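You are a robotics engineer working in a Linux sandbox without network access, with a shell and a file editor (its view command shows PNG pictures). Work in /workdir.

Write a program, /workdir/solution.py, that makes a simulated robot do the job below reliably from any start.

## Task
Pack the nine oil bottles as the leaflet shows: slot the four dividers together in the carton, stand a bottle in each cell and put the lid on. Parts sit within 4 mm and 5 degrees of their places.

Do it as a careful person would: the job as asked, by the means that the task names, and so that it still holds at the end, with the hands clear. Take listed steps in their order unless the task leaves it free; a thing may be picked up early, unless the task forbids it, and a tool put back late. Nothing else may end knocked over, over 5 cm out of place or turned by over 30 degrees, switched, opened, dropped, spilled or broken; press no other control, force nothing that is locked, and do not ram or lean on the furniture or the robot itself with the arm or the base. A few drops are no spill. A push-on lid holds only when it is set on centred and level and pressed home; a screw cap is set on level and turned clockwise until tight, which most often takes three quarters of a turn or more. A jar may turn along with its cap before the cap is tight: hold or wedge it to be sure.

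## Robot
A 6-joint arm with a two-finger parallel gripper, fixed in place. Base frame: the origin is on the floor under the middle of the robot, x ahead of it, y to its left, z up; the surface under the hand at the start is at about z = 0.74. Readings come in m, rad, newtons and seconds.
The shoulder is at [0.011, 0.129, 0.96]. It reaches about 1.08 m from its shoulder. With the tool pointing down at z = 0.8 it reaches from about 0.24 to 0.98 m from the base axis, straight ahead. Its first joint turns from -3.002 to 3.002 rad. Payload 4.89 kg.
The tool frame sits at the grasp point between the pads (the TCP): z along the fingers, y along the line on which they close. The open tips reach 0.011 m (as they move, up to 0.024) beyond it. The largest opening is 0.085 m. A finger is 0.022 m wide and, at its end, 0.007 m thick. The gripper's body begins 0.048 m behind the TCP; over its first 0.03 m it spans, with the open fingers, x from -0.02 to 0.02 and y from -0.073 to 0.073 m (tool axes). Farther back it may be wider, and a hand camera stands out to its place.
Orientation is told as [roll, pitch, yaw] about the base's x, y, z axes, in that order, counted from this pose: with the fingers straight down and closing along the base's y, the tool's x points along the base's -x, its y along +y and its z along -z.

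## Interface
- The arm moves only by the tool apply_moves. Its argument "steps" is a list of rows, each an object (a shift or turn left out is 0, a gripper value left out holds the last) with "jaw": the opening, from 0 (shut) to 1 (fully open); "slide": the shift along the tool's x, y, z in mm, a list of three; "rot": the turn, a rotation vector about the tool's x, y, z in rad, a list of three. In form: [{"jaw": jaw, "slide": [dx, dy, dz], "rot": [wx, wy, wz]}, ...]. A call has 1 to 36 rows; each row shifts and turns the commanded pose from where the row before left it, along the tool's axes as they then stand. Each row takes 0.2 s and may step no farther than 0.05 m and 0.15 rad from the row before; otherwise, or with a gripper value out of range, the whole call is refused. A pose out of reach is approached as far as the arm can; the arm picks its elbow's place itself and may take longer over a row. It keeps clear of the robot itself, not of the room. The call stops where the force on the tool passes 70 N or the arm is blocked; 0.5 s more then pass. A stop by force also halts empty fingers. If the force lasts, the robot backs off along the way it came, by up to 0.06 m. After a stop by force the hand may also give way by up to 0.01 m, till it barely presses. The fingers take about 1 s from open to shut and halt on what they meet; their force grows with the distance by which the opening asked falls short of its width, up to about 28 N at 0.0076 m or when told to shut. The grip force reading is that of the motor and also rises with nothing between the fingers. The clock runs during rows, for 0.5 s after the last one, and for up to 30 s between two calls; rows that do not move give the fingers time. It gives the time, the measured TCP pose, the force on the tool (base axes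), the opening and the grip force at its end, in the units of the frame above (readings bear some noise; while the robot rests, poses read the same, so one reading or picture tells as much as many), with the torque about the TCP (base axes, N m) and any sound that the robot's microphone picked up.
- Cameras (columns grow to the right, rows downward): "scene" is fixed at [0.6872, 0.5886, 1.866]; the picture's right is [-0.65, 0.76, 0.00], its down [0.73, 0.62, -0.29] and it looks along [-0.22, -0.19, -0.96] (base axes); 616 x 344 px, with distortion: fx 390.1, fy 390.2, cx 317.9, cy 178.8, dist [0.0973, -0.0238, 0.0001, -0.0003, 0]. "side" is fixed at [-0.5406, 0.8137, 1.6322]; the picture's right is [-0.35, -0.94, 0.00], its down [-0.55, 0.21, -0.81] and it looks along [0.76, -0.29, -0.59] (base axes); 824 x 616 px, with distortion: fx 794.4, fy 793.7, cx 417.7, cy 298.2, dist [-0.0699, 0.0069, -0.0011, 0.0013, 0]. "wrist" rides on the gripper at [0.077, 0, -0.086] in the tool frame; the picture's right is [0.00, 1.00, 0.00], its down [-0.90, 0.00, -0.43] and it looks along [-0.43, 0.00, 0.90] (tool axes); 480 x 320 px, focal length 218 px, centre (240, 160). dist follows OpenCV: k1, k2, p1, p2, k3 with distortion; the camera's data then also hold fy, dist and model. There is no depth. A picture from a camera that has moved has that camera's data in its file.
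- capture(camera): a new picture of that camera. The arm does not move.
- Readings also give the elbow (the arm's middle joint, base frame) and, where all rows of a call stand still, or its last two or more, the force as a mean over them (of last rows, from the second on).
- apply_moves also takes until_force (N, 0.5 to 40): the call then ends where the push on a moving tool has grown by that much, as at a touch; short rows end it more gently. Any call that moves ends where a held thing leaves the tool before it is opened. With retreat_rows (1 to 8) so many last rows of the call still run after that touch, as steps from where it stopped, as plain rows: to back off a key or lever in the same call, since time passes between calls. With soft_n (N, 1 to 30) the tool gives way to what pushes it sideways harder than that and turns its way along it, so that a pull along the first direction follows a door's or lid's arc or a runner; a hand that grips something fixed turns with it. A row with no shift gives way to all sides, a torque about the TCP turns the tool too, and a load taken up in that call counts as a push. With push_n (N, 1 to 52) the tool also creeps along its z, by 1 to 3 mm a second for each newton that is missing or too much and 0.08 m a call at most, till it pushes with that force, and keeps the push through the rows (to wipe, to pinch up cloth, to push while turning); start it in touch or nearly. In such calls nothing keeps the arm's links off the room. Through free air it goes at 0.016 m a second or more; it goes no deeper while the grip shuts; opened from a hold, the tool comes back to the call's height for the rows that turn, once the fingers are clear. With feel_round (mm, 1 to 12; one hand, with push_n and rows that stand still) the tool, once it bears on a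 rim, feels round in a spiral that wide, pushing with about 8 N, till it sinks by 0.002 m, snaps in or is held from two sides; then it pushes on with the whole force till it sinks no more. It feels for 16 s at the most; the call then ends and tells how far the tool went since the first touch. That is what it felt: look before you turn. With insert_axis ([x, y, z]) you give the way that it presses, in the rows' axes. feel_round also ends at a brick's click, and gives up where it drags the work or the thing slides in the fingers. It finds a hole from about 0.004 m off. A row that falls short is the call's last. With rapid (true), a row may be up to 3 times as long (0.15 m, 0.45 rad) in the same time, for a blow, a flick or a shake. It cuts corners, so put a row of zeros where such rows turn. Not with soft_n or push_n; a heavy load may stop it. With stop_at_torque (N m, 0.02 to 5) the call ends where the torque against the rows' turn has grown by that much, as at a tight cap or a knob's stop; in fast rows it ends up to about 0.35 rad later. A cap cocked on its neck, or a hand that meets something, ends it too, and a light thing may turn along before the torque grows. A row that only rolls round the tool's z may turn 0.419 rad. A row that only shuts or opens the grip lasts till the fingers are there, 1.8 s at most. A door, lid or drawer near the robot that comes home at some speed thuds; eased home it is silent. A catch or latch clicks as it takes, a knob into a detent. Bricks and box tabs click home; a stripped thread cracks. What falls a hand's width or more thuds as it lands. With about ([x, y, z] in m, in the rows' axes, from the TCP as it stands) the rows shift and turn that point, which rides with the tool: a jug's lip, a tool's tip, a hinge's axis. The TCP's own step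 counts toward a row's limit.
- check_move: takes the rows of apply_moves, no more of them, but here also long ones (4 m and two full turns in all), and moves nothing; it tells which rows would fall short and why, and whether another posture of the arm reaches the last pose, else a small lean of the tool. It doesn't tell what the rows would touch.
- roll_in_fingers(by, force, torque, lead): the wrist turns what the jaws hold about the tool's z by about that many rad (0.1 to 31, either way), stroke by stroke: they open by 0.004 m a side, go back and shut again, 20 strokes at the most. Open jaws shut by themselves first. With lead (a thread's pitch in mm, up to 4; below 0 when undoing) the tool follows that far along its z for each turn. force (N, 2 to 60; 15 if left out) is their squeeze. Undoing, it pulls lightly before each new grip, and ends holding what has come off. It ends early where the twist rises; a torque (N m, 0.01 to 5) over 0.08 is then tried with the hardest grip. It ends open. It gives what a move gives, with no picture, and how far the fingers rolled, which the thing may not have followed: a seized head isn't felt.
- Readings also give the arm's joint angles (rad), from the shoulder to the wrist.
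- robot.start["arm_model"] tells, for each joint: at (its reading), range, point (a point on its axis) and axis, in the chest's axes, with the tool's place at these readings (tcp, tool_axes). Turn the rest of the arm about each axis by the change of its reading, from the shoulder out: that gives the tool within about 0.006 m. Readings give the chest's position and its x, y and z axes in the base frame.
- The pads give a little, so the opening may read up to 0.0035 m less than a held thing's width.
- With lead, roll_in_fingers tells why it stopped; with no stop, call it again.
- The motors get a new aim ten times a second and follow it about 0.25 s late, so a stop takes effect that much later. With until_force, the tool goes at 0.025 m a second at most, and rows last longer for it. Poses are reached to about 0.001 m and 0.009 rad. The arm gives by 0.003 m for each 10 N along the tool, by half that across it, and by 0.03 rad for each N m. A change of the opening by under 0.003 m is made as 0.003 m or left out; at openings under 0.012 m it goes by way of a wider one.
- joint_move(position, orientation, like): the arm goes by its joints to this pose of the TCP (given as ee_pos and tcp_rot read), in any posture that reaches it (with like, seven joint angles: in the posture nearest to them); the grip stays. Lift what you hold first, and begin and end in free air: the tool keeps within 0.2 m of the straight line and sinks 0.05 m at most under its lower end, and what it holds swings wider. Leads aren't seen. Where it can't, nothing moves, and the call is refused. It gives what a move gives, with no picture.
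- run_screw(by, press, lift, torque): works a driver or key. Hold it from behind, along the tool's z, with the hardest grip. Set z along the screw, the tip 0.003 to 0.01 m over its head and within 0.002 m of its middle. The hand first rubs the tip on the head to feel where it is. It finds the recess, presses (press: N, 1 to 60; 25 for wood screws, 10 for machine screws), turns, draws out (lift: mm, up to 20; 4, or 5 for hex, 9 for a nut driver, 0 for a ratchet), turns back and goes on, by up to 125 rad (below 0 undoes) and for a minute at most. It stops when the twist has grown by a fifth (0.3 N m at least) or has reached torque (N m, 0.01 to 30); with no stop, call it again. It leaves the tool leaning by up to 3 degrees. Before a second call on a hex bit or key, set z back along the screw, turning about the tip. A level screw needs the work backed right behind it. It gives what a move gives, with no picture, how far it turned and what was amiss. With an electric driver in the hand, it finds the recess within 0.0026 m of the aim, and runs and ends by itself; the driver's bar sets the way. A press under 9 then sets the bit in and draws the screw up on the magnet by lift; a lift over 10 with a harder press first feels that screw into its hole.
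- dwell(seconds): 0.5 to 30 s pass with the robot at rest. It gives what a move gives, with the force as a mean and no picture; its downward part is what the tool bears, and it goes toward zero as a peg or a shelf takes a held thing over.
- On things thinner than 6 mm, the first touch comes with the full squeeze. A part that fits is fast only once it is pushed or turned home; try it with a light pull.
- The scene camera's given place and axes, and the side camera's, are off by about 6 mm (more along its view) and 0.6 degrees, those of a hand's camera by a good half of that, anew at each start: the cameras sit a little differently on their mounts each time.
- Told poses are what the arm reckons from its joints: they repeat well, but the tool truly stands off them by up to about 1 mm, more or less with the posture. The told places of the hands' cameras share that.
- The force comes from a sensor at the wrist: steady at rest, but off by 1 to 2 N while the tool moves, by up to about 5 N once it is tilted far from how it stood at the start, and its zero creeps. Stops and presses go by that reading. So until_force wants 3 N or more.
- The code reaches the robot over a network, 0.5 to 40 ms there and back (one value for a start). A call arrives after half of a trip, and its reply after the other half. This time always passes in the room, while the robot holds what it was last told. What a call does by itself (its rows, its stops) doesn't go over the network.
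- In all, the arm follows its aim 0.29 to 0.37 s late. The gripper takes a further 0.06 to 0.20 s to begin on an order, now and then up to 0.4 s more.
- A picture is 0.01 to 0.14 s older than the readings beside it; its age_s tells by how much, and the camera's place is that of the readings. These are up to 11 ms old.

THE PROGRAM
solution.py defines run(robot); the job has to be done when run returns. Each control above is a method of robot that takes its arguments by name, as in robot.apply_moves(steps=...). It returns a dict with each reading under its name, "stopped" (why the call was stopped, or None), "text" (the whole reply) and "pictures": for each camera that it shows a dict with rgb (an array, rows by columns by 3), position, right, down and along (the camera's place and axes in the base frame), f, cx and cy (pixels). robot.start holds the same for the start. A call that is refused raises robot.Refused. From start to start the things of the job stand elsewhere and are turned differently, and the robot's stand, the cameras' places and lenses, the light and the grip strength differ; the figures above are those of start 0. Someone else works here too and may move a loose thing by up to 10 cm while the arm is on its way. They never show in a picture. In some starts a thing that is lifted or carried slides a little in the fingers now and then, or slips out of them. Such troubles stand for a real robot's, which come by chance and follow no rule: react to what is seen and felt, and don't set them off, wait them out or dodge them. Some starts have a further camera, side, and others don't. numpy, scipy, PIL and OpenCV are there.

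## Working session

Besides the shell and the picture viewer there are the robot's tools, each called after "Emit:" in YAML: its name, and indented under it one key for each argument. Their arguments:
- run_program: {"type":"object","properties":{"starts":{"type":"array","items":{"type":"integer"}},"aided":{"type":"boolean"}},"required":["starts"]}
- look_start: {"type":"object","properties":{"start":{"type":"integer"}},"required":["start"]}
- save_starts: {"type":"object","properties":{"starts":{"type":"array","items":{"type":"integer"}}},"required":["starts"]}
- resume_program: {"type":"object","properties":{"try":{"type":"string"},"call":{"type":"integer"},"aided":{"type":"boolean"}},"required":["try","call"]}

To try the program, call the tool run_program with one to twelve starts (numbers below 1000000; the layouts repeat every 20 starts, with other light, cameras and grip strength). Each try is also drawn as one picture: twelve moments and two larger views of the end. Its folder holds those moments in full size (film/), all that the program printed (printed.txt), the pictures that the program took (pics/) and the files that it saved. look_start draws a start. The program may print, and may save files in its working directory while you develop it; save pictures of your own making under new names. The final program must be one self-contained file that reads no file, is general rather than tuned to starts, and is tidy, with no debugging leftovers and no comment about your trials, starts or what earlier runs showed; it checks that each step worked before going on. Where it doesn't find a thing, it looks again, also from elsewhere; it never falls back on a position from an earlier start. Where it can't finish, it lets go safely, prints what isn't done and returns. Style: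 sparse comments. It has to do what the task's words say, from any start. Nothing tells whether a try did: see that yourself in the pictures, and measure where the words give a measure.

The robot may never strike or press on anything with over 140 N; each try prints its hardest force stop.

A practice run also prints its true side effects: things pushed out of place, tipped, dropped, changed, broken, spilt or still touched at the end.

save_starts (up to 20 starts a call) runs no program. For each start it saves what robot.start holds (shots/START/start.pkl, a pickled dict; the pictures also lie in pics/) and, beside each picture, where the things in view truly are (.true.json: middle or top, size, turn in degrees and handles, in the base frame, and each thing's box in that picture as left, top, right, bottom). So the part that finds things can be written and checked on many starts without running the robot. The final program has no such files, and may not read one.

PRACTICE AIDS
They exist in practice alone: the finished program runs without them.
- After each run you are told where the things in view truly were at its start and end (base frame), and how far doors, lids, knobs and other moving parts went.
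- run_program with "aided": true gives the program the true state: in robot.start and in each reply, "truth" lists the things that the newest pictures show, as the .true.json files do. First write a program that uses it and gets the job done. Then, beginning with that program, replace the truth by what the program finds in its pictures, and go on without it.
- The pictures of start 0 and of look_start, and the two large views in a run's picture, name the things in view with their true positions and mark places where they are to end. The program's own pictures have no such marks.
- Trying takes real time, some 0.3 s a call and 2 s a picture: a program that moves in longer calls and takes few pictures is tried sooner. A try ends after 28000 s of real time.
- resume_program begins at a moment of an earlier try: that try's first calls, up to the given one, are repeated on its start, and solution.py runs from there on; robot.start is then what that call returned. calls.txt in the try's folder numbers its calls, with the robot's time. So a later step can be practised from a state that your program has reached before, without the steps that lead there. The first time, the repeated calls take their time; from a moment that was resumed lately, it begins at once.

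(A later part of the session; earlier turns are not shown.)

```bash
        first = standing(xy, self.table + STAND_FLOOR, yaw)
        return score, [Part(kind, first @ move(Y * slot * STAND_PITCH)) for slot, kind in enumerate(kinds)]

    def calibrate(self, views, carton):
        """Finds the camera's true place on the hand from views of the carton; returns the carton."""
        result = fit(views, carton_edges, carton, (0.01, 0.01, 0.0005, 0, 0, 0.1), (9, 6, 4, 3, 2, 1.5),
                     mount_spread=(0.004,) * 3 + (0.008,) * 3)
        if result.support < SURE:
            return None
        self.mount, self.table = self.mount @ result.mount, result.pose[2, 3]
        return result.pose

    def in_hand(self, view, kind, held):
        """The pose of a held part in the tool's frame, where it may have slid since held; or None."""
        tool = self.tool(view)
        pivot = inv(held)[:3, 3]
        best = None
        for drop in (0, 0.005, 0.01, 0.015, 0.02, 0.025):
            result = fit([view], kind.edges, raised(tool @ held, -drop), kind.play, (6, 3, 1.5), pivot)
            if best is None or result.support > best.support + 0.1:
                best = result
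        return inv(tool) @ best.pose if best.support >= LIKELY else None
E
cat > src/65_scene.py <<'E'


# ---------------------------------------------------------------- what is where

class Scene:
    """The carton, what is packed in it and what still waits on the table."""

    def __init__(self, arm, eyes):
        self.arm, self.eyes = arm, eyes
        self.carton = self.home = None
        self.packed, self.loose = [], []
        self.last_seen = {}

    def contents(self, carton):
        return [Part(step.kind, carton @ step.pose) for step in self.packed]

    def solids(self, without=None):
        parts = [Part(CARTON_KIND, self.carton)] + self.contents(self.carton) + self.loose
        return solids_of([part for part in parts if part is not without])

    def waiting(self, kind):
        return [part for part in self.loose if part.kind is kind]

    def forget(self, part):
        self.last_seen[part.kind] = part.pose[:2, 3]
        self.loose = [other for other in self.loose if other is not part
                      and not (part.kind in DIVIDER_KINDS and other.kind in DIVIDER_KINDS)]

    def sweep(self, centre):
        """Places to look at, on both sides of a place."""
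        angle = self.arm.polar(standing(centre, 0))[1]
        return [self.arm.base[:2] + radius * np.array([np.cos(angle + side), np.sin(angle + side)])
                for radius, side in ((0.7, -0.28), (0.92, -0.28), (0.88, 0.3), (0.7, 0.6), (0.62, 0.2))]

    def see_carton(self, view, centre=None, reach=0.13):
        """Brings the carton's pose up to date, if the view shows it."""
        known = self.carton
        centre = known[:2, 3] if centre is None else centre

        def guesses():
            if known is not None:
                yield known, LIKELY
            for pose in self.eyes.candidates(view, CARTON_KIND, centre, reach, 2):
                yield (pose if known is None else turned_like(pose, known, CARTON_KIND)), SURE

        for guess, need in guesses():
            pose = self.eyes.confirm(view.without(bodies_of(self.contents(guess))), CARTON_KIND, guess, need)
            if pose is not None:
                self.carton = standing(pose[:2, 3], self.eyes.table, heading(pose))
                if known is None or apart(pose, known) > 0.02:
                    self.home = self.carton
                return True
        return False

    def find_carton(self, centre, distance=0.42):
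        for place in [centre] + self.sweep(centre):
            view = self.eyes.look_at(place, distance)
            if self.see_carton(view, place, 0.3):
                return view
            distance = 0.42
        raise Failed("the carton was not found")

    def calibrate(self, centre):
        for _ in range(3):
            views = [self.find_carton(centre)]
            centre = self.carton[:2, 3]
            views += [self.eyes.look_at(centre, *vantage)
                      for vantage in ((0.24, -1.3), (0.3, 0.2, 0.35), (0.24, 1.7), (0.21, 0.2))]
            carton = self.eyes.calibrate(views, self.carton)
            if carton is not None:
                self.carton = self.home = carton
                return
        raise Failed("the carton could not be measured")

    def note(self, view, kind, centre, reach):
        """Adds the bottles, or the lid, that a view shows on the table."""
        for pose in self.eyes.recognise(view, kind, centre, reach, 12 if kind.round else 2):
            if (np.abs((inv(self.carton) @ pose)[:2, 3]) < CARTON[:2]).all():
                continue
            same = [part for part in self.waiting(kind) if not kind.round or apart(part.pose, pose) < 0.035]
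            if same:
                same[0].pose = turned_like(pose, same[0].pose, kind)
            else:
                self.loose.append(Part(kind, pose))

    def note_stand(self, view, centre, reach):
        """Adds the dividers, if a view shows their stand and a closer look bears that out."""
        kinds = [step.kind for step in DIVIDER_STEPS if step not in self.packed]
        score, parts = self.eyes.stand(view, kinds, centre, reach)
        if score > 0.6:
            centre = np.mean([part.pose[:2, 3] for part in parts], 0)
            score, parts = self.eyes.stand(self.eyes.look_at(centre, 0.28), kinds, centre, 0.13)
            if score > 0.7:
                self.loose += parts

    def survey(self, wanted):
        """Looks round until it knows of so many waiting parts of each kind, or has looked everywhere."""
        places = [self.last_seen[kind] for kind in wanted if kind in self.last_seen]
        for place in places + self.sweep(self.carton[:2, 3]):
            short = [kind for kind, count in wanted.items() if len(self.waiting(kind)) < count]
            if not short:
                return
            view = self.eyes.look_at(place, 0.4)
            self.note(view, BOTTLE_KIND, place, 0.4)
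            if LID_KIND in short:
                self.note(view, LID_KIND, place, 0.3)
            if any(kind in DIVIDER_KINDS for kind in short):
                self.note_stand(view, place, 0.3)
E
cat > src/70_job.py <<'E'


# ---------------------------------------------------------------- the job

HOVER = 0.08
OFFSETS = 0.0015 * np.array([(0, 0, 0), (0, 0, 0), (0, 1, 0), (0, -1, 0), (1, 0, 0), (-1, 0, 0), (0, 2, 0), (0, -2, 0)])
Plan = namedtuple("Plan", "cost grasp source target")


class Job:
    def __init__(self, robot):
        self.robot = robot
        self.arm = Arm(robot)
        self.eyes = Eyes(robot, self.arm)
        self.scene = Scene(self.arm, self.eyes)
        self.steps = DIVIDER_STEPS + BOTTLE_STEPS + [LID_STEP]
        self.part = self.held = None  # the part in the hand, as it stood, and its pose in the tool's frame

    @property
    def todo(self):
        return [step for step in self.steps if step not in self.scene.packed]

    # ------------------------------------------------------------ planning

    def ways(self, kind, pose):
        """The poses that look the same as a part's, each with a cost."""
        if not kind.round:
            return [(0, pose), (0, pose @ turn(Z * np.pi))]
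        return [(0.3 * abs(spin - 0.15), standing(pose[:2, 3], pose[2, 3], self.arm.outward(pose) + spin))
                for spin in np.arange(-1.35, 1.7, 0.25)]

    def best_way(self, kind, ways, grasp, solids):
        """The cheapest way that the arm reaches with room for the open hand, as (cost, pose)."""
        best = (np.inf, None)
        for cost, pose in sorted(ways, key=lambda way: way[0]):
            tool = pose @ grasp
            if cost < best[0] and self.arm.reaches(tool) and self.arm.reaches(raised(tool, kind.lift)):
                room = clearance(apply(tool, hand_points(kind.opening)),
                                 [solid for solid in solids if apart(solid[0], tool) < 0.27])
                cost += 100 * max(0.01 - room, 0)
                if room > 0.001 and cost < best[0]:
                    best = (cost, pose)
        return best

    def plan(self, kind, grasps, sources, targets, solids):
        best = Plan(np.inf, None, None, None)
        for cost, grasp in sorted(grasps, key=lambda grasp: grasp[0]):
            if cost >= best.cost:
                break
            taking, source = self.best_way(kind, sources, grasp, solids)
            if cost + taking < best.cost:
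                leaving, target = self.best_way(kind, targets, grasp, solids)
                if cost + taking + leaving < best.cost:
                    best = Plan(cost + taking + leaving, grasp, source, target)
        return best

    def choose(self, step):
        """The part for a step, and how to take it."""
        scene, kind = self.scene, step.kind
        place = scene.carton @ step.pose
        if not scene.waiting(kind):
            scene.survey({kind: 1})
        if not scene.waiting(kind):
            raise Failed(f"no {kind.name} was found")
        parts = ([part for part in scene.waiting(kind) if apart(part.pose, place) < 0.02]
                 or scene.waiting(kind)[:9 if kind.round else 1])
        plans = [(part, self.plan(kind, kind.grasps, self.ways(kind, part.pose), self.ways(kind, place),
                                  scene.solids(part))) for part in parts]
        part, plan = min(plans, key=lambda pair: pair[1].cost - self.arm.polar(pair[0].pose)[0])
        if plan.grasp is None:
            scene.forget(part)
            raise Failed(f"no grip takes the {kind.name} to its place")
        return part, plan

    def awkward(self, carton):
        """How many of the open places no easy grip would reach."""
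        return sum(not any(self.arm.reaches(raised(pose @ grasp, step.kind.lift), 0.25)
                           for _, pose in self.ways(step.kind, carton @ step.pose)
                           for cost, grasp in step.kind.grasps if cost < 0.3)
                   for step in self.todo if step is not LID_STEP)

    def draw_carton_in(self):
        """Slides a carton that stands too far off a little closer, by its near wall."""
        arm, scene, kind = self.arm, self.scene, CARTON_KIND
        least, goal = self.awkward(scene.carton), None
        others = solids_of(scene.loose)
        foot = corners(CARTON)[[0, 2, 6, 4, 0]]
        foot = np.vstack([np.linspace(a, b, 15) for a, b in zip(foot, foot[1:])])
        shifts = [(x, y, yaw) for x, y in product(np.arange(-5, 6) * 0.007, repeat=2)
                  for yaw in np.arange(-2, 3) * 0.12 if np.hypot(x, y) < 0.036]
        for x, y, yaw in sorted(shifts, key=lambda s: np.hypot(*s[:2]) + 0.11 * abs(s[2])):
            if not least:
                break
            pose = scene.home @ standing((x, y), 0, yaw)
            count = self.awkward(pose)
            if count < least and clearance(apply(pose, foot), others) > 0.006:
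                least, goal = count, pose
        if goal is None:
            return
        walls = [turn(Z * yaw) @ standing((0, y), CARTON[2] + 0.006, flip) @ DOWN for flip in (0, np.pi)
                 for yaw, y in ((0, 0.0825), (0, -0.0825), (np.pi / 2, 0.086), (np.pi / 2, -0.086))]
        plan = self.plan(kind, [(10 * arm.polar(scene.carton @ wall)[0], wall) for wall in walls],
                         [(0, scene.carton)], [(0, goal)], others + solids_of(scene.contents(scene.carton)))
        if plan.grasp is None:
            return
        arm.travel(raised(scene.carton @ plan.grasp, kind.lift), kind.opening)
        if not arm.go(scene.carton @ plan.grasp, 0.005, until_force=5):
            arm.grip(0)
            if self.grips(kind):
                arm.go(goal @ plan.grasp, 0.003, until_force=20)
                scene.carton = goal
            arm.grip(kind.opening)
        arm.go(raised(arm.aim, kind.lift))
        scene.find_carton(scene.carton[:2, 3], 0.26)

    # ------------------------------------------------------------ handling

    def grips(self, kind):
        return kind.widths[0] < self.arm.opening < kind.widths[1]

    def approach(self, step):
        """Brings the open fingers round a part. Returns the part and the plan."""
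        arm, eyes, scene, kind = self.arm, self.eyes, self.scene, step.kind
        doubted = None
        for _ in range(8):
            part, plan = self.choose(step)
            arm.travel(backed(plan.source @ plan.grasp, HOVER), kind.opening)
            view = eyes.snap()
            pose = eyes.confirm(view, kind, plan.source, 0.4)
            if pose is None:
                scene.forget(part)
            else:
                part.pose = pose
            scene.note(view, BOTTLE_KIND, plan.source[:2, 3], 0.16)
            if pose is None or self.best_way(kind, [(0, pose)], plan.grasp, scene.solids(part))[1] is None:
                continue

            tool = pose @ plan.grasp
            arm.go(backed(tool, HOVER - 0.01))
            if not arm.go(tool, 0.005, until_force=5):
                # A close look may fail on a part that is still there, so it only counts once.
                seen = eyes.confirm(eyes.snap(), kind, pose)
                if seen is not None and apart(seen, pose) < 0.004 or doubted is not None and apart(doubted, pose) < 0.003:
                    part.pose = pose
                    return part, plan
                doubted = pose
            arm.go(backed(tool, HOVER), 0.01)
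        raise Failed(f"the {kind.name} could not be approached")

    def check_hold(self):
        """Looks how the part sits in the fingers. Returns the view, less the part."""
        kind = self.part.kind
        if not self.grips(kind):
            raise Failed(f"the {kind.name} slipped out of the fingers")
        view = self.eyes.snap()
        held = self.eyes.in_hand(view, kind, self.held)
        if held is not None:
            self.held = held
        self.arm.safe_height = self.eyes.table + CARRY_HEIGHT + inv(self.held)[2, 3]
        return view.without(bodies_of([Part(kind, self.eyes.tool(view) @ self.held)]))

    def pick(self, step):
        arm, kind = self.arm, step.kind
        part, plan = self.approach(step)
        arm.grip(0)
        self.part, self.held = part, inv(plan.grasp)
        self.scene.loose.remove(part)
        if not self.grips(kind):
            raise Failed(f"the fingers missed the {kind.name}")
        arm.follow(line(arm.aim, raised(arm.aim, 0.02), 0.005)
                   + line(raised(arm.aim, 0.02), raised(arm.aim, kind.lift), 0.015))
        self.check_hold()
        return plan

    def carry(self, step, plan):
        """Takes the held part over its place, wherever the carton now is. Returns that place."""
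        arm, scene, kind = self.arm, self.scene, step.kind
        place = plan.target
        for _ in range(5):
            ways = [(cost + 0.5 * abs(heading(inv(place) @ pose)), pose)
                    for cost, pose in self.ways(kind, scene.carton @ step.pose)]
            place = self.best_way(kind, ways, plan.grasp, scene.solids())[1]
            if place is None:
                raise Failed(f"the place of the {kind.name} is out of reach")
            over = move(Z * (self.eyes.table + FLOOR + kind.lift - place[2, 3])) @ place
            arm.travel(arm.drawn_in(over @ inv(self.held)))
            view = self.check_hold()
            if kind is not LID_KIND and not scene.see_carton(view):
                scene.find_carton(scene.carton[:2, 3], 0.36)
                continue
            place = turned_like(scene.carton @ step.pose, place, kind)
            if apart(place, over) < 0.008:
                return place
        raise Failed("the carton could not be followed")

    def lower(self, place, entry):
        """Lowers the held part until it meets something. Returns how far above its place that is."""
        arm = self.arm
        poses = []
        for pose, step in entry:
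            poses += line(poses[-1] if poses else arm.aim, place @ pose @ inv(self.held), step, 0.015)
        arm.follow(poses, until_force=self.part.kind.push)
        return (arm.pose @ self.held)[2, 3] - place[2, 3]

    def release(self, distance=HOVER):
        self.arm.grip(self.part.kind.opening)
        self.arm.go(backed(self.arm.aim, distance), 0.01)
        self.part, self.arm.safe_height = None, self.eyes.table + EMPTY_HEIGHT

    def insert(self, step, plan):
        arm, kind = self.arm, step.kind
        for offset in OFFSETS:
            place = self.carry(step, plan) @ move(offset)
            arm.go(raised(place, (arm.aim @ self.held)[2, 3] - place[2, 3]) @ inv(self.held), 0.004)
            start = arm.aim
            short = self.lower(place, kind.entry)
            if short < 0.008 or not self.grips(kind):
                return
            arm.go(raised(arm.aim, start[2, 3] - arm.aim[2, 3]), 0.005)
            if kind is LID_KIND and short > 0.04:
                break
        raise Failed(f"the {kind.name} would not go in")

    def let_go(self):
        """Sets a held part back where it stood, and opens the hand."""
        part, arm = self.part, self.arm
        if part is None:
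            return
        if self.grips(part.kind) and (arm.pose @ self.held)[2, 3] > part.pose[2, 3] + 0.005:
            arm.travel(arm.drawn_in(raised(part.pose, part.kind.lift) @ inv(self.held)))
            self.lower(part.pose, straight_entry((0.08, 0.005), (0.03, 0.005), (-0.025, 0.0025)))
        self.release(HOVER if arm.pose[2, 3] < self.eyes.table + 0.13 else 0.005)
        self.scene.forget(part)

    # ------------------------------------------------------------ checking

    def pressed_home(self, step):
        """Presses on a divider with shut fingers. Returns how far its top stays above its place."""
        arm = self.arm
        top = (self.scene.carton @ step.pose)[2, 3] + step.kind.size[2]

        def tip(tool):
            return apply(tool, hand_points(0))[:, 2].min()

        arm.go(raised(arm.aim, top + 0.012 - tip(arm.aim)), 0.01)
        arm.grip(0)
        arm.go(raised(arm.aim, -0.022), 0.002, until_force=12)
        excess = tip(arm.pose) - top
        arm.go(raised(arm.aim, 0.03), 0.01)
        return excess

    def check_cell(self, view, step, tolerance):
        """Books a cell as packed, or as still open; a bottle that stands off its middle is taken again."""
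        scene = self.scene
        place = scene.carton @ step.pose
        pose = self.eyes.confirm(view, BOTTLE_KIND, place)
        scene.loose = [part for part in scene.loose if apart(part.pose, place) > 0.02]
        scene.packed = [other for other in scene.packed if other is not step]
        if pose is not None and apart(pose, place) < tolerance:
            scene.packed.append(step)
        elif pose is not None:
            scene.loose.append(Part(BOTTLE_KIND, pose))

    def take_stock(self):
        """Measures the carton anew and checks every cell."""
        scene = self.scene
        view = scene.find_carton(scene.carton[:2, 3], 0.3)
        if all(step in scene.packed for step in DIVIDER_STEPS):
            for step in BOTTLE_STEPS:
                self.check_cell(view, step, 0.004)

    def lid_is_on(self):
        place = self.scene.carton @ LID_STEP.pose
        for spin, slope in ((0.2, 0.0), (1.0, 0.3)):
            view = self.eyes.look_at(place[:2, 3], 0.32, spin, slope)
            result = fit([view], lid_edges, place, (0.01, 0.01, 0.01, 0.05, 0.05, 0.1), (9, 5, 3, 1.5))
            if result.support >= LIKELY and result.pose[2, 3] < place[2, 3] + 0.006 and lean(result.pose) < 0.06:
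                return True
        return False

    def pack(self, step):
        scene, kind = self.scene, step.kind
        self.insert(step, self.pick(step))
        if kind is BOTTLE_KIND:
            self.release()
            view = self.eyes.snap()
            scene.see_carton(view.without(bodies_of([Part(kind, scene.carton @ step.pose)])), reach=0.01)
            self.check_cell(view, step, 0.0032)
        elif kind is LID_KIND:
            self.release(0.04)
            if self.lid_is_on():
                scene.packed.append(step)
        else:
            self.release(0.002)
            excess = self.pressed_home(step)
            if abs(excess) < 0.0035:
                scene.packed.append(step)
            elif excess > 0:
                scene.loose.append(Part(kind, raised(scene.carton @ step.pose, excess)))
        if step not in scene.packed:
            raise Failed(f"the {kind.name} does not sit right")

    # ------------------------------------------------------------ the whole

    def prepare(self):
        arm, scene = self.arm, self.scene
        view = View(self.robot.start["pictures"]["scene"])
        middle = view.pose[:2, 3] + view.pose[:2, 2] * (TABLE - view.pose[2, 3]) / view.pose[2, 2]
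        hints = [pose[:2, 3] for pose in self.eyes.candidates(view, CARTON_KIND, middle, 0.35, 1)] + [middle]
        # The hand comes out over the table before it turns.
        open_air = np.r_[arm.base[:2] + 0.55 * unit(hints[0] - arm.base[:2]), TABLE + 0.34]
        arm.go(move(open_air - arm.aim[:3, 3]) @ arm.aim, 0.04)
        scene.calibrate(hints[0])
        scene.survey({LONG_KIND: 2, BOTTLE_KIND: 9, LID_KIND: 1})
        far_first = sorted(BOTTLE_STEPS, key=lambda step: -arm.polar(scene.carton @ step.pose)[0])
        self.steps = DIVIDER_STEPS + far_first + [LID_STEP]

    def work(self):
        self.prepare()
        setbacks = 0
        while self.todo:
            try:
                if self.todo == [LID_STEP]:
                    self.take_stock()
                self.draw_carton_in()
                self.pack(self.todo[0])
            except Failed:
                setbacks += 1
                if setbacks > 12:
                    raise
                self.let_go()
                self.take_stock()


def run(robot):
    job = Job(robot)
    try:
        job.work()
        print("Done: the dividers and the nine bottles are in the carton, and the lid is on.")
    except (Failed, robot.Refused) as trouble:
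        with suppress(Failed, robot.Refused):
            job.let_go()
            job.arm.go(job.arm.drawn_in(raised(job.arm.aim, 0.06)))
        left = Counter(step.kind.name for step in job.todo)
        print(f"Stopped: {trouble}. Not packed: " + ", ".join(f"{n} x {name}" for name, n in left.items()))
E
sed -i 's/^from collections import namedtuple/from collections import Counter, namedtuple\nfrom contextlib import suppress/' src/10_base.py
cat > dev/tail.py <<'E'

# ---- development harness
import pickle, time, traceback
np.set_printoptions(precision=1, suppress=True, linewidth=220)
LOG = []
OUT = open('out.txt', 'a', buffering=1)
def say(*a, end='\n'): print(*a, end=end, file=OUT)
class Spy:
    def __init__(s, robot): s.r = robot; s.start = robot.start; s.last = robot.start; s.Refused = robot.Refused; s.truth = robot.start.get('truth', []); s.n = 0
    def apply_moves(s, **k):
        s.n += 1; r = s.r.apply_moves(**k); s.last = {a: b for a, b in r.items() if a != 'pictures'}
        snd = [l for l in r['text'].split('\n') if 'sound' in l or 'heard' in l or 'reach' in l]
        if r['stopped'] and 'changed by as much' not in r['stopped'] or snd: say(f'  <call {s.n} STOP', r['stopped'], r['ee_pos'], r['grip_width'], snd, '>')
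        return r
    def capture(s, camera):
        s.n += 1; r = s.r.capture(camera=camera); s.truth = r.get('truth', [])
        tag = '/'.join(f.name for f in traceback.extract_stack() if f.name in ('calibrate survey note_stand find_carton approach pick carry take_stock lid_is_on draw_carton_in pack stand_up'.split()))
        LOG.append((f'{SPY.step} {tag}', r, s.last, SPY.job.eyes.mount, s.n)); return r
NAMES = {'bottle': 'oil bottle', 'lid': 'carton lid', 'carton': 'bottle carton'}
def err(kind, pose):
    ts = [t for t in SPY.truth if t['name'] == NAMES.get(kind.name, kind.name)]
    if not ts or pose is None: return ''
    c = apply(pose, [0, 0, ts[0]['size'][2] / 2]); t = min(ts, key=lambda t: norm(c - t['centre']))
    return '%s' % np.round(pose[:3, :3].T @ (c - t['centre']) * 1000).astype(int) + (f't{t["tilt"]}' if t['tilt'] else '')
def hook(cls, name, after):
    f = getattr(cls, name)
    def g(s, *a, **k):
        try: r = f(s, *a, **k)
        except Failed as e:
            if name == 'pack': say('\n  FAILED', e, 'pic', len(LOG), 'call', SPY.n)
            raise
        after(s, r, *a, **k); return r
    setattr(cls, name, g)
_fit = fit
SUP = []
def fit(*a, **k):
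    r = _fit(*a, **k); SUP.append(r.support); return r
def conf(s, r, view, kind, pose, need=LIKELY):
    if need != SURE and not any(f.name == 'take_stock' for f in traceback.extract_stack()): say(f'{kind.name[:2]}{max(SUP[-2:]):.2f}' + (err(kind, r) if r is not None else '!'), end=' ')
hook(Eyes, 'confirm', conf)
def inh(s, r, view, kind, held):
    d = '' if r is None else np.round((inv(held) @ r @ np.r_[inv(held)[:3, 3], 1] - np.r_[inv(held)[:3, 3], 1])[:3] * 1000).astype(int)
    say(f'H{max(SUP[-6:]):.2f}' + ('!' if r is None else (f'd{d}' if abs(d).max() > 2 else '') + (f'a{np.degrees(lean(s.tool(view) @ r)):.0f}' if lean(s.tool(view) @ r) > .026 else '') + err(kind, s.tool(view) @ r)), end=' ')
hook(Eyes, 'in_hand', inh)
hook(Eyes, 'stand', lambda s, r, *a: say(f'stand{r[0]:.2f}', end=' '))
hook(Eyes, 'calibrate', lambda s, r, *a: say(f'cal{SUP[-1]:.2f}', (inv(MOUNT) @ s.mount)[:3, 3] * 1000, rotvec(inv(MOUNT) @ s.mount) * 1000, '%.4f' % s.table, end=' '))
hook(Scene, 'survey', lambda s, r, w: say('survey', dict(Counter(p.kind.name[:2] for p in s.loose)), end=' '))
hook(Job, 'choose', lambda s, r, st: say(f'c{r[1].cost:.1f}/{np.degrees(lean(r[1].grasp @ DOWN)):.0f}', end=' '))
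hook(Job, 'lower', lambda s, r, *a: say(f'dz{r * 1000:.1f}', end=' '))
hook(Job, 'pressed_home', lambda s, r, *a: say(f'press{r * 1000:.1f}', end=' '))
hook(Job, 'lid_is_on', lambda s, r: say(f'lid{SUP[-1]:.2f}', r, end=' '))
hook(Job, 'take_stock', lambda s, r: say('\nstock', len(s.scene.packed), end=' '))
hook(Job, 'pack', lambda *a: None)
_pack = Job.pack
def pack(s, step):
    SPY.step = f'{step.kind.name[:2]}{len(s.scene.packed)}'; say(f'\n{SPY.step}@{len(LOG)}/{SPY.n}', end=' '); return _pack(s, step)
Job.pack = pack
_init = Job.__init__
def init(s, robot): SPY.job = s; _init(s, robot)
Job.__init__ = init
_run = run
def run(robot):
    global SPY
    SPY = Spy(robot); SPY.step = 'start'
    try: _run(SPY)
    finally:
        say('\nend', SPY.last['time'], 'cpu %.0f' % time.process_time()); pickle.dump((robot.start, LOG), open('log.pkl', 'wb'))
E
cat > dev/build.sh <<'E'
#!/bin/bash
cd /workdir; cat src/*.py > solution.py; if [ "$1" = dev ]; then cat dev/tail.py >> solution.py; fi; python -m py_compile solution.py && wc -l solution.py
E
chmod +x dev/build.sh; dev/build.sh dev
cat > dev/t9.py <<'E'
from lib import *
K={'long divider':LONG_KIND,'cross divider':CROSS_KIND,'oil bottle':BOTTLE_KIND,'carton lid':LID_KIND}
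tpose=lambda t:standing(t['centre'],t['foot_top_z'][0],np.radians(t['yaw']))
for s in range(20):
    class R: start=pickle.load(open(f'/workdir/shots/{s}/start.pkl','rb'))
    T=truth(s); J=Job(R); S=J.scene; S.carton=S.home=tpose(T['bottle carton'][0]); t0=time.time()
    S.loose=[Part(k,tpose(t)) for n,k in K.items() for t in sorted(T[n],key=lambda t:t['centre'][0])]
    J.steps=DIVIDER_STEPS+sorted(BOTTLE_STEPS,key=lambda st:-J.arm.polar(S.carton@st.pose)[0])+[LID_STEP]
    J.arm.travel=J.arm.go=J.arm.grip=lambda *a,**k:None; J.grips=lambda k:True; S.find_carton=lambda *a:None
    a=J.awkward(S.carton); J.draw_carton_in(); D=inv(S.home)@S.carton
    out=f'{s} awk{a}>{J.awkward(S.carton)} {norm(D[:2,3])*1000:.0f}mm {np.degrees(heading(D)):.0f}deg {time.time()-t0:.1f}s '
    for st in J.steps:
        try:
            p,pl=J.choose(st); out+=f'{pl.cost:.1f}/{np.degrees(lean(pl.grasp@DOWN)):.0f} '; S.loose.remove(p)
        except Failed: out+='FAIL '
        S.packed.append(st)
    print(out,'%.1fs'%(time.time()-t0))
E
cd dev; python t9.py
```

```text
1339 solution.py
0 awk0>0 0mm 0deg 0.0s 0.1/5 0.1/5 0.1/5 0.0/10 0.0/20 0.0/20 0.2/20 0.0/20 0.0/20 0.3/20 0.0/20 0.0/20 0.3/20 0.4/15  2.7s
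1 awk0>0 0mm -0deg 0.0s 0.2/5 0.1/5 0.1/5 0.0/10 0.0/20 0.2/20 0.2/20 0.0/20 0.3/15 0.2/20 0.0/20 0.2/15 0.2/20 3.3/22  4.6s
2 awk0>0 0mm 0deg 0.0s 0.2/5 0.1/5 0.2/5 0.0/10 0.0/20 0.2/20 0.2/20 0.3/35 0.2/20 0.2/20 0.0/20 0.3/20 0.2/20 0.7/35  5.3s
3 awk1>0 7mm 7deg 0.3s 0.2/5 0.6/20 0.1/5 0.0/10 0.0/20 0.2/20 0.2/20 0.0/20 0.3/20 0.2/20 0.4/40 0.3/15 0.2/20 0.5/25  4.0s
4 awk0>0 0mm 0deg 0.0s 0.1/5 0.2/5 0.1/5 0.0/10 0.0/20 0.2/20 0.2/20 0.0/20 0.2/20 0.2/15 0.0/20 0.2/20 0.2/15 3.9/44  4.0s
5 awk0>0 0mm -0deg 0.0s 0.1/5 0.1/5 0.1/5 0.0/10 0.0/20 0.2/20 0.0/20 0.2/20 0.1/20 0.0/20 0.1/20 0.1/20 0.1/20 0.4/20  2.1s
6 awk0>0 0mm 0deg 0.0s 0.1/5 0.1/5 0.1/5 0.0/10 0.0/20 0.2/20 0.2/20 0.0/20 0.2/20 0.2/20 0.0/20 0.2/20 0.2/20 3.6/37  4.5s
7 awk0>0 0mm -0deg 0.0s 0.1/5 0.1/5 0.1/5 0.0/10 0.0/20 0.2/20 0.2/20 0.0/20 0.2/20 0.2/15 0.0/20 0.2/20 0.2/15 0.4/15  3.9s
8 awk0>0 0mm 0deg 0.0s 0.2/5 0.1/5 0.2/5 0.0/10 0.0/20 0.2/15 0.2/20 0.0/20 0.2/20 0.3/15 0.0/20 0.2/20 0.2/15 0.5/25  3.7s
9 awk0>0 0mm 0deg 0.0s 0.1/5 0.1/5 0.2/5 0.0/10 0.0/20 0.1/20 0.2/20 0.0/20 0.1/20 0.1/15 0.0/20 0.1/20 0.1/15 0.7/35  1.3s
10 awk0>0 0mm -0deg 0.0s 0.1/5 0.1/5 0.2/5 0.0/10 0.0/20 0.2/20 0.0/20 0.2/20 0.3/15 0.0/20 0.2/20 0.3/20 0.2/15 3.6/33  3.5s
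11 awk0>0 0mm -0deg 0.0s 0.1/5 0.1/5 0.1/5 0.0/10 0.0/20 0.2/20 0.2/15 0.0/20 0.2/20 0.2/15 0.0/20 0.2/20 0.2/15 0.4/15  2.7s
12 awk1>0 0mm 7deg 0.1s 0.1/5 0.1/5 0.1/5 0.5/20 0.0/20 0.2/20 0.2/20 0.0/20 0.2/20 0.2/20 0.0/20 0.2/20 0.2/20 0.4/15  3.9s
13 awk0>0 0mm -0deg 0.0s 0.1/5 0.2/5 0.1/5 0.0/10 0.0/20 0.0/20 0.2/20 0.0/20 0.0/20 0.3/15 0.0/20 0.0/20 0.3/15 3.3/22  2.7s
14 awk0>0 0mm -0deg 0.0s 0.1/5 0.2/5 0.1/5 0.0/10 0.0/20 0.2/15 0.2/20 0.0/20 0.2/15 0.3/20 0.0/20 0.2/20 0.3/15 0.7/35  4.5s
15 awk0>0 0mm 0deg 0.0s 0.1/5 0.2/5 0.1/5 0.0/10 0.0/20 0.2/20 0.2/20 0.0/20 0.2/20 0.2/20 0.0/20 0.2/20 0.2/20 3.6/33  5.5s
16 awk0>0 0mm 0deg 0.0s 0.1/5 0.2/5 0.1/5 0.0/10 0.0/20 0.2/20 0.2/20 0.0/20 0.2/20 0.3/15 0.0/20 0.2/20 0.3/15 0.4/15  5.0s
17 awk0>0 0mm 0deg 0.0s 0.1/5 0.1/5 0.1/5 0.0/10 0.0/20 0.2/15 0.2/20 0.0/20 0.2/15 0.2/20 0.0/20 0.2/20 0.3/15 3.5/30  4.8s
18 awk0>0 0mm 0deg 0.0s 0.1/5 0.1/5 0.1/5 0.0/10 0.0/20 0.2/20 0.2/20 0.0/20 0.2/20 0.3/20 0.0/20 0.2/20 0.3/20 0.5/25  4.6s
19 awk1>0 7mm -0deg 0.0s 0.6/20 0.1/5 0.3/0 0.0/10 0.0/20 0.3/25 0.2/20 0.0/20 0.2/15 0.2/20 0.0/20 0.1/15 0.2/20 3.5/30  2.3s
```

Emit:
run_program:
  starts: [20,23,24,26]
  aided: true

```text
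start 20: the program ran to its end; ended at 1982 s after 1021 calls; force stops 0; side effects: none; picture: runs/012_start20/film.png
truly, at the start (base frame, m): bottle carton middle [0.568, 0.452, 0.776], turned -47.0 degrees; long divider middle [0.637, 0.113, 0.778], turned -47.0 degrees; cross divider middle [0.687, 0.159, 0.778], turned -47.0 degrees; long divider middle [0.662, 0.136, 0.778], turned -47.0 degrees; cross divider middle [0.712, 0.182, 0.778], turned -47.0 degrees; oil bottle middle [0.356, 0.802, 0.794], turned -64.0 degrees; oil bottle middle [0.44, 0.517, 0.794], turned 123.0 degrees; oil bottle middle [0.449, 0.615, 0.794], turned -64.0 degrees; oil bottle middle [0.513, 0.277, 0.794], turned -100.0 degrees; oil bottle middle [0.177, 0.616, 0.794], turned -22.0 degrees; oil bottle middle [0.326, 0.483, 0.794], turned -82.0 degrees; oil bottle middle [0.468, 0.37, 0.794], turned -135.0 degrees; oil bottle middle [0.296, 0.614, 0.794], turned -86.0 degrees; oil bottle middle [0.576, 0.666, 0.794], turned -141.0 degrees; carton lid middle [0.822, 0.319, 0.789], turned -65.0 degrees; divider stand middle [0.675, 0.148, 0.752], turned -47.0 degrees
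truly, at the end (base frame, m): bottle carton middle [0.568, 0.457, 0.776], turned -47.0 degrees; long divider middle [0.548, 0.438, 0.776], turned 133.0 degrees; cross divider middle [0.687, 0.159, 0.778], turned -47.0 degrees; long divider middle [0.585, 0.404, 0.809], turned -119.0 degrees; cross divider middle [0.712, 0.182, 0.778], turned -47.0 degrees; oil bottle middle [0.356, 0.802, 0.794], turned -64.0 degrees; oil bottle middle [0.44, 0.517, 0.794], turned 123.0 degrees; oil bottle middle [0.449, 0.615, 0.794], turned -64.0 degrees; oil bottle middle [0.513, 0.277, 0.794], turned -100.0 degrees; oil bottle middle [0.177, 0.616, 0.794], turned -22.0 degrees; oil bottle middle [0.326, 0.483, 0.794], turned -82.0 degrees; oil bottle middle [0.468, 0.37, 0.794], turned -135.0 degrees; oil bottle middle [0.296, 0.614, 0.794], turned -86.0 degrees; oil bottle middle [0.576, 0.666, 0.794], turned -141.0 degrees; carton lid middle [0.822, 0.319, 0.789], turned -65.0 degrees; divider stand middle [0.675, 0.148, 0.752], turned -47.0 degrees
Stopped: the long divider could not be approached. Not packed: 1 x long divider, 2 x cross divider, 9 x bottle, 1 x lid

start 23: the program ran to its end; ended at 725 s after 382 calls; force stops 0; side effects: none; picture: runs/012_start23/film.png
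truly, at the start (base frame, m): bottle carton middle [0.776, 0.552, 0.776], turned 136.0 degrees; long divider middle [0.657, 0.245, 0.778], turned -42.0 degrees; cross divider middle [0.702, 0.295, 0.778], turned -42.0 degrees; long divider middle [0.679, 0.27, 0.778], turned -42.0 degrees; cross divider middle [0.725, 0.32, 0.778], turned -42.0 degrees; oil bottle middle [0.543, 0.661, 0.794], turned 18.0 degrees; oil bottle middle [0.27, 0.719, 0.794], turned -14.0 degrees; oil bottle middle [0.531, 0.467, 0.794], turned 37.0 degrees; oil bottle middle [0.667, 0.47, 0.794], turned 130.0 degrees; oil bottle middle [0.589, 0.541, 0.794], turned -81.0 degrees; oil bottle middle [0.331, 0.588, 0.794], turned 123.0 degrees; oil bottle middle [0.648, 0.706, 0.794], turned -141.0 degrees; oil bottle middle [0.536, 0.921, 0.794], turned 31.0 degrees; oil bottle middle [0.425, 0.788, 0.794], turned -6.0 degrees; carton lid middle [0.917, 0.31, 0.789], turned 137.0 degrees; divider stand middle [0.691, 0.282, 0.752], turned -42.0 degrees
truly, at the end (base frame, m): bottle carton middle [0.766, 0.542, 0.776], turned 136.0 degrees; long divider middle [0.747, 0.523, 0.776], turned -44.0 degrees; cross divider middle [0.746, 0.561, 0.776], turned -134.0 degrees; long divider middle [0.785, 0.562, 0.776], turned 136.0 degrees; cross divider middle [0.786, 0.523, 0.776], turned -134.0 degrees; oil bottle middle [0.764, 0.622, 0.798], turned 48.0 degrees; oil bottle middle [0.727, 0.579, 0.798], turned -3.0 degrees; oil bottle middle [0.729, 0.501, 0.798], turned -12.0 degrees; oil bottle middle [0.806, 0.505, 0.798], turned 126.0 degrees; oil bottle middle [0.769, 0.541, 0.798], turned -132.0 degrees; oil bottle middle [0.69, 0.543, 0.798], turned 140.0 degrees; oil bottle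 middle [0.845, 0.546, 0.798], turned -162.0 degrees; oil bottle middle [0.767, 0.465, 0.798], turned 2.0 degrees; oil bottle middle [0.803, 0.58, 0.798], turned -77.0 degrees; carton lid middle [0.765, 0.542, 0.835], turned 136.0 degrees; leaflet middle [0.891, 0.749, 0.873], turned -49.0 degrees
Done: the dividers and the nine bottles are in the carton, and the lid is on.

start 24: the program ran to its end; ended at 770 s after 375 calls; force stops 0; side effects: none; picture: runs/012_start24/film.png
truly, at the start (base frame, m): bottle carton middle [0.765, 0.328, 0.776], turned -44.0 degrees; long divider middle [0.871, 0.02, 0.778], turned -16.0 degrees; cross divider middle [0.89, 0.085, 0.778], turned -16.0 degrees; long divider middle [0.88, 0.053, 0.778], turned -16.0 degrees; cross divider middle [0.899, 0.118, 0.778], turned -16.0 degrees; oil bottle middle [0.484, 0.432, 0.794], turned -3.0 degrees; oil bottle middle [0.653, 0.622, 0.794], turned -146.0 degrees; oil bottle middle [0.523, 0.52, 0.794], turned -119.0 degrees; oil bottle middle [0.861, 0.458, 0.794], turned 153.0 degrees; oil bottle middle [0.704, 0.46, 0.794], turned -139.0 degrees; oil bottle middle [0.571, 0.278, 0.794], turned -26.0 degrees; oil bottle middle [0.613, 0.547, 0.794], turned -92.0 degrees; oil bottle middle [0.769, 0.512, 0.794], turned 135.0 degrees; oil bottle middle [0.459, 0.593, 0.794], turned 140.0 degrees; carton lid middle [1.077, 0.249, 0.789], turned 73.0 degrees
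truly, at the end (base frame, m): bottle carton middle [0.762, 0.329, 0.776], turned -44.0 degrees; long divider middle [0.744, 0.309, 0.776], turned 136.0 degrees; cross divider middle [0.743, 0.348, 0.776], turned -134.0 degrees; long divider middle [0.782, 0.349, 0.776], turned 136.0 degrees; cross divider middle [0.782, 0.31, 0.776], turned -134.0 degrees; oil bottle middle [0.724, 0.29, 0.798], turned -57.0 degrees; oil bottle middle [0.764, 0.406, 0.798], turned 155.0 degrees; oil bottle middle [0.764, 0.252, 0.798], turned -147.0 degrees; oil bottle middle [0.84, 0.331, 0.798], turned 148.0 degrees; oil bottle middle [0.803, 0.291, 0.798], turned -153.0 degrees; oil bottle middle [0.685, 0.326, 0.798], turned -56.0 degrees; oil bottle middle [0.761, 0.329, 0.798], turned -141.0 degrees; oil bottle middle [0.8, 0.368, 0.798], turned 97.0 degrees; oil bottle middle [0.722, 0.368, 0.798], turned 88.0 degrees; carton lid middle [0.762, 0.331, 0.835], turned 136.0 degrees; divider stand middle [0.885, 0.07, 0.752], turned -15.0 degrees
Done: the dividers and the nine bottles are in the carton, and the lid is on.

start 26: the program ran to its end; ended at 1123 s after 640 calls; force stops 0; side effects: none; picture: runs/012_start26/film.png
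truly, at the start (base frame, m): bottle carton middle [0.725, 0.295, 0.776], turned -145.0 degrees; long divider middle [0.745, 0.008, 0.778], turned -48.0 degrees; cross divider middle [0.796, 0.054, 0.778], turned -48.0 degrees; long divider middle [0.771, 0.031, 0.778], turned -48.0 degrees; cross divider middle [0.821, 0.076, 0.778], turned -48.0 degrees; oil bottle middle [0.445, 0.631, 0.794], turned 50.0 degrees; oil bottle middle [0.484, 0.303, 0.794], turned -148.0 degrees; oil bottle middle [0.437, 0.401, 0.794], turned 105.0 degrees; oil bottle middle [0.344, 0.438, 0.794], turned -159.0 degrees; oil bottle middle [0.479, 0.477, 0.794], turned -144.0 degrees; oil bottle middle [0.401, 0.517, 0.794], turned -117.0 degrees; oil bottle middle [0.591, 0.518, 0.794], turned 44.0 degrees; oil bottle middle [0.622, 0.577, 0.794], turned 135.0 degrees; oil bottle middle [0.523, 0.559, 0.794], turned 99.0 degrees; carton lid middle [1.048, 0.264, 0.789], turned -51.0 degrees
truly, at the end (base frame, m): bottle carton middle [0.727, 0.314, 0.776], turned -144.0 degrees; long divider middle [0.711, 0.337, 0.776], turned 35.0 degrees; cross divider middle [0.793, 0.066, 0.778], turned -43.0 degrees; long divider middle [0.743, 0.293, 0.776], turned 36.0 degrees; cross divider middle [0.825, 0.075, 0.79], turned -48.0 degrees; oil bottle middle [0.445, 0.631, 0.794], turned 50.0 degrees; oil bottle middle [0.484, 0.303, 0.794], turned -148.0 degrees; oil bottle middle [0.437, 0.401, 0.794], turned 105.0 degrees; oil bottle middle [0.344, 0.438, 0.794], turned -159.0 degrees; oil bottle middle [0.479, 0.477, 0.794], turned -144.0 degrees; oil bottle middle [0.401, 0.517, 0.794], turned -117.0 degrees; oil bottle middle [0.591, 0.518, 0.794], turned 44.0 degrees; oil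 bottle middle [0.622, 0.577, 0.794], turned 135.0 degrees; oil bottle middle [0.523, 0.559, 0.794], turned 99.0 degrees; carton lid middle [1.048, 0.264, 0.789], turned -51.0 degrees
Stopped: no cross divider was found. Not packed: 2 x cross divider, 9 x bottle, 1 x lid
```

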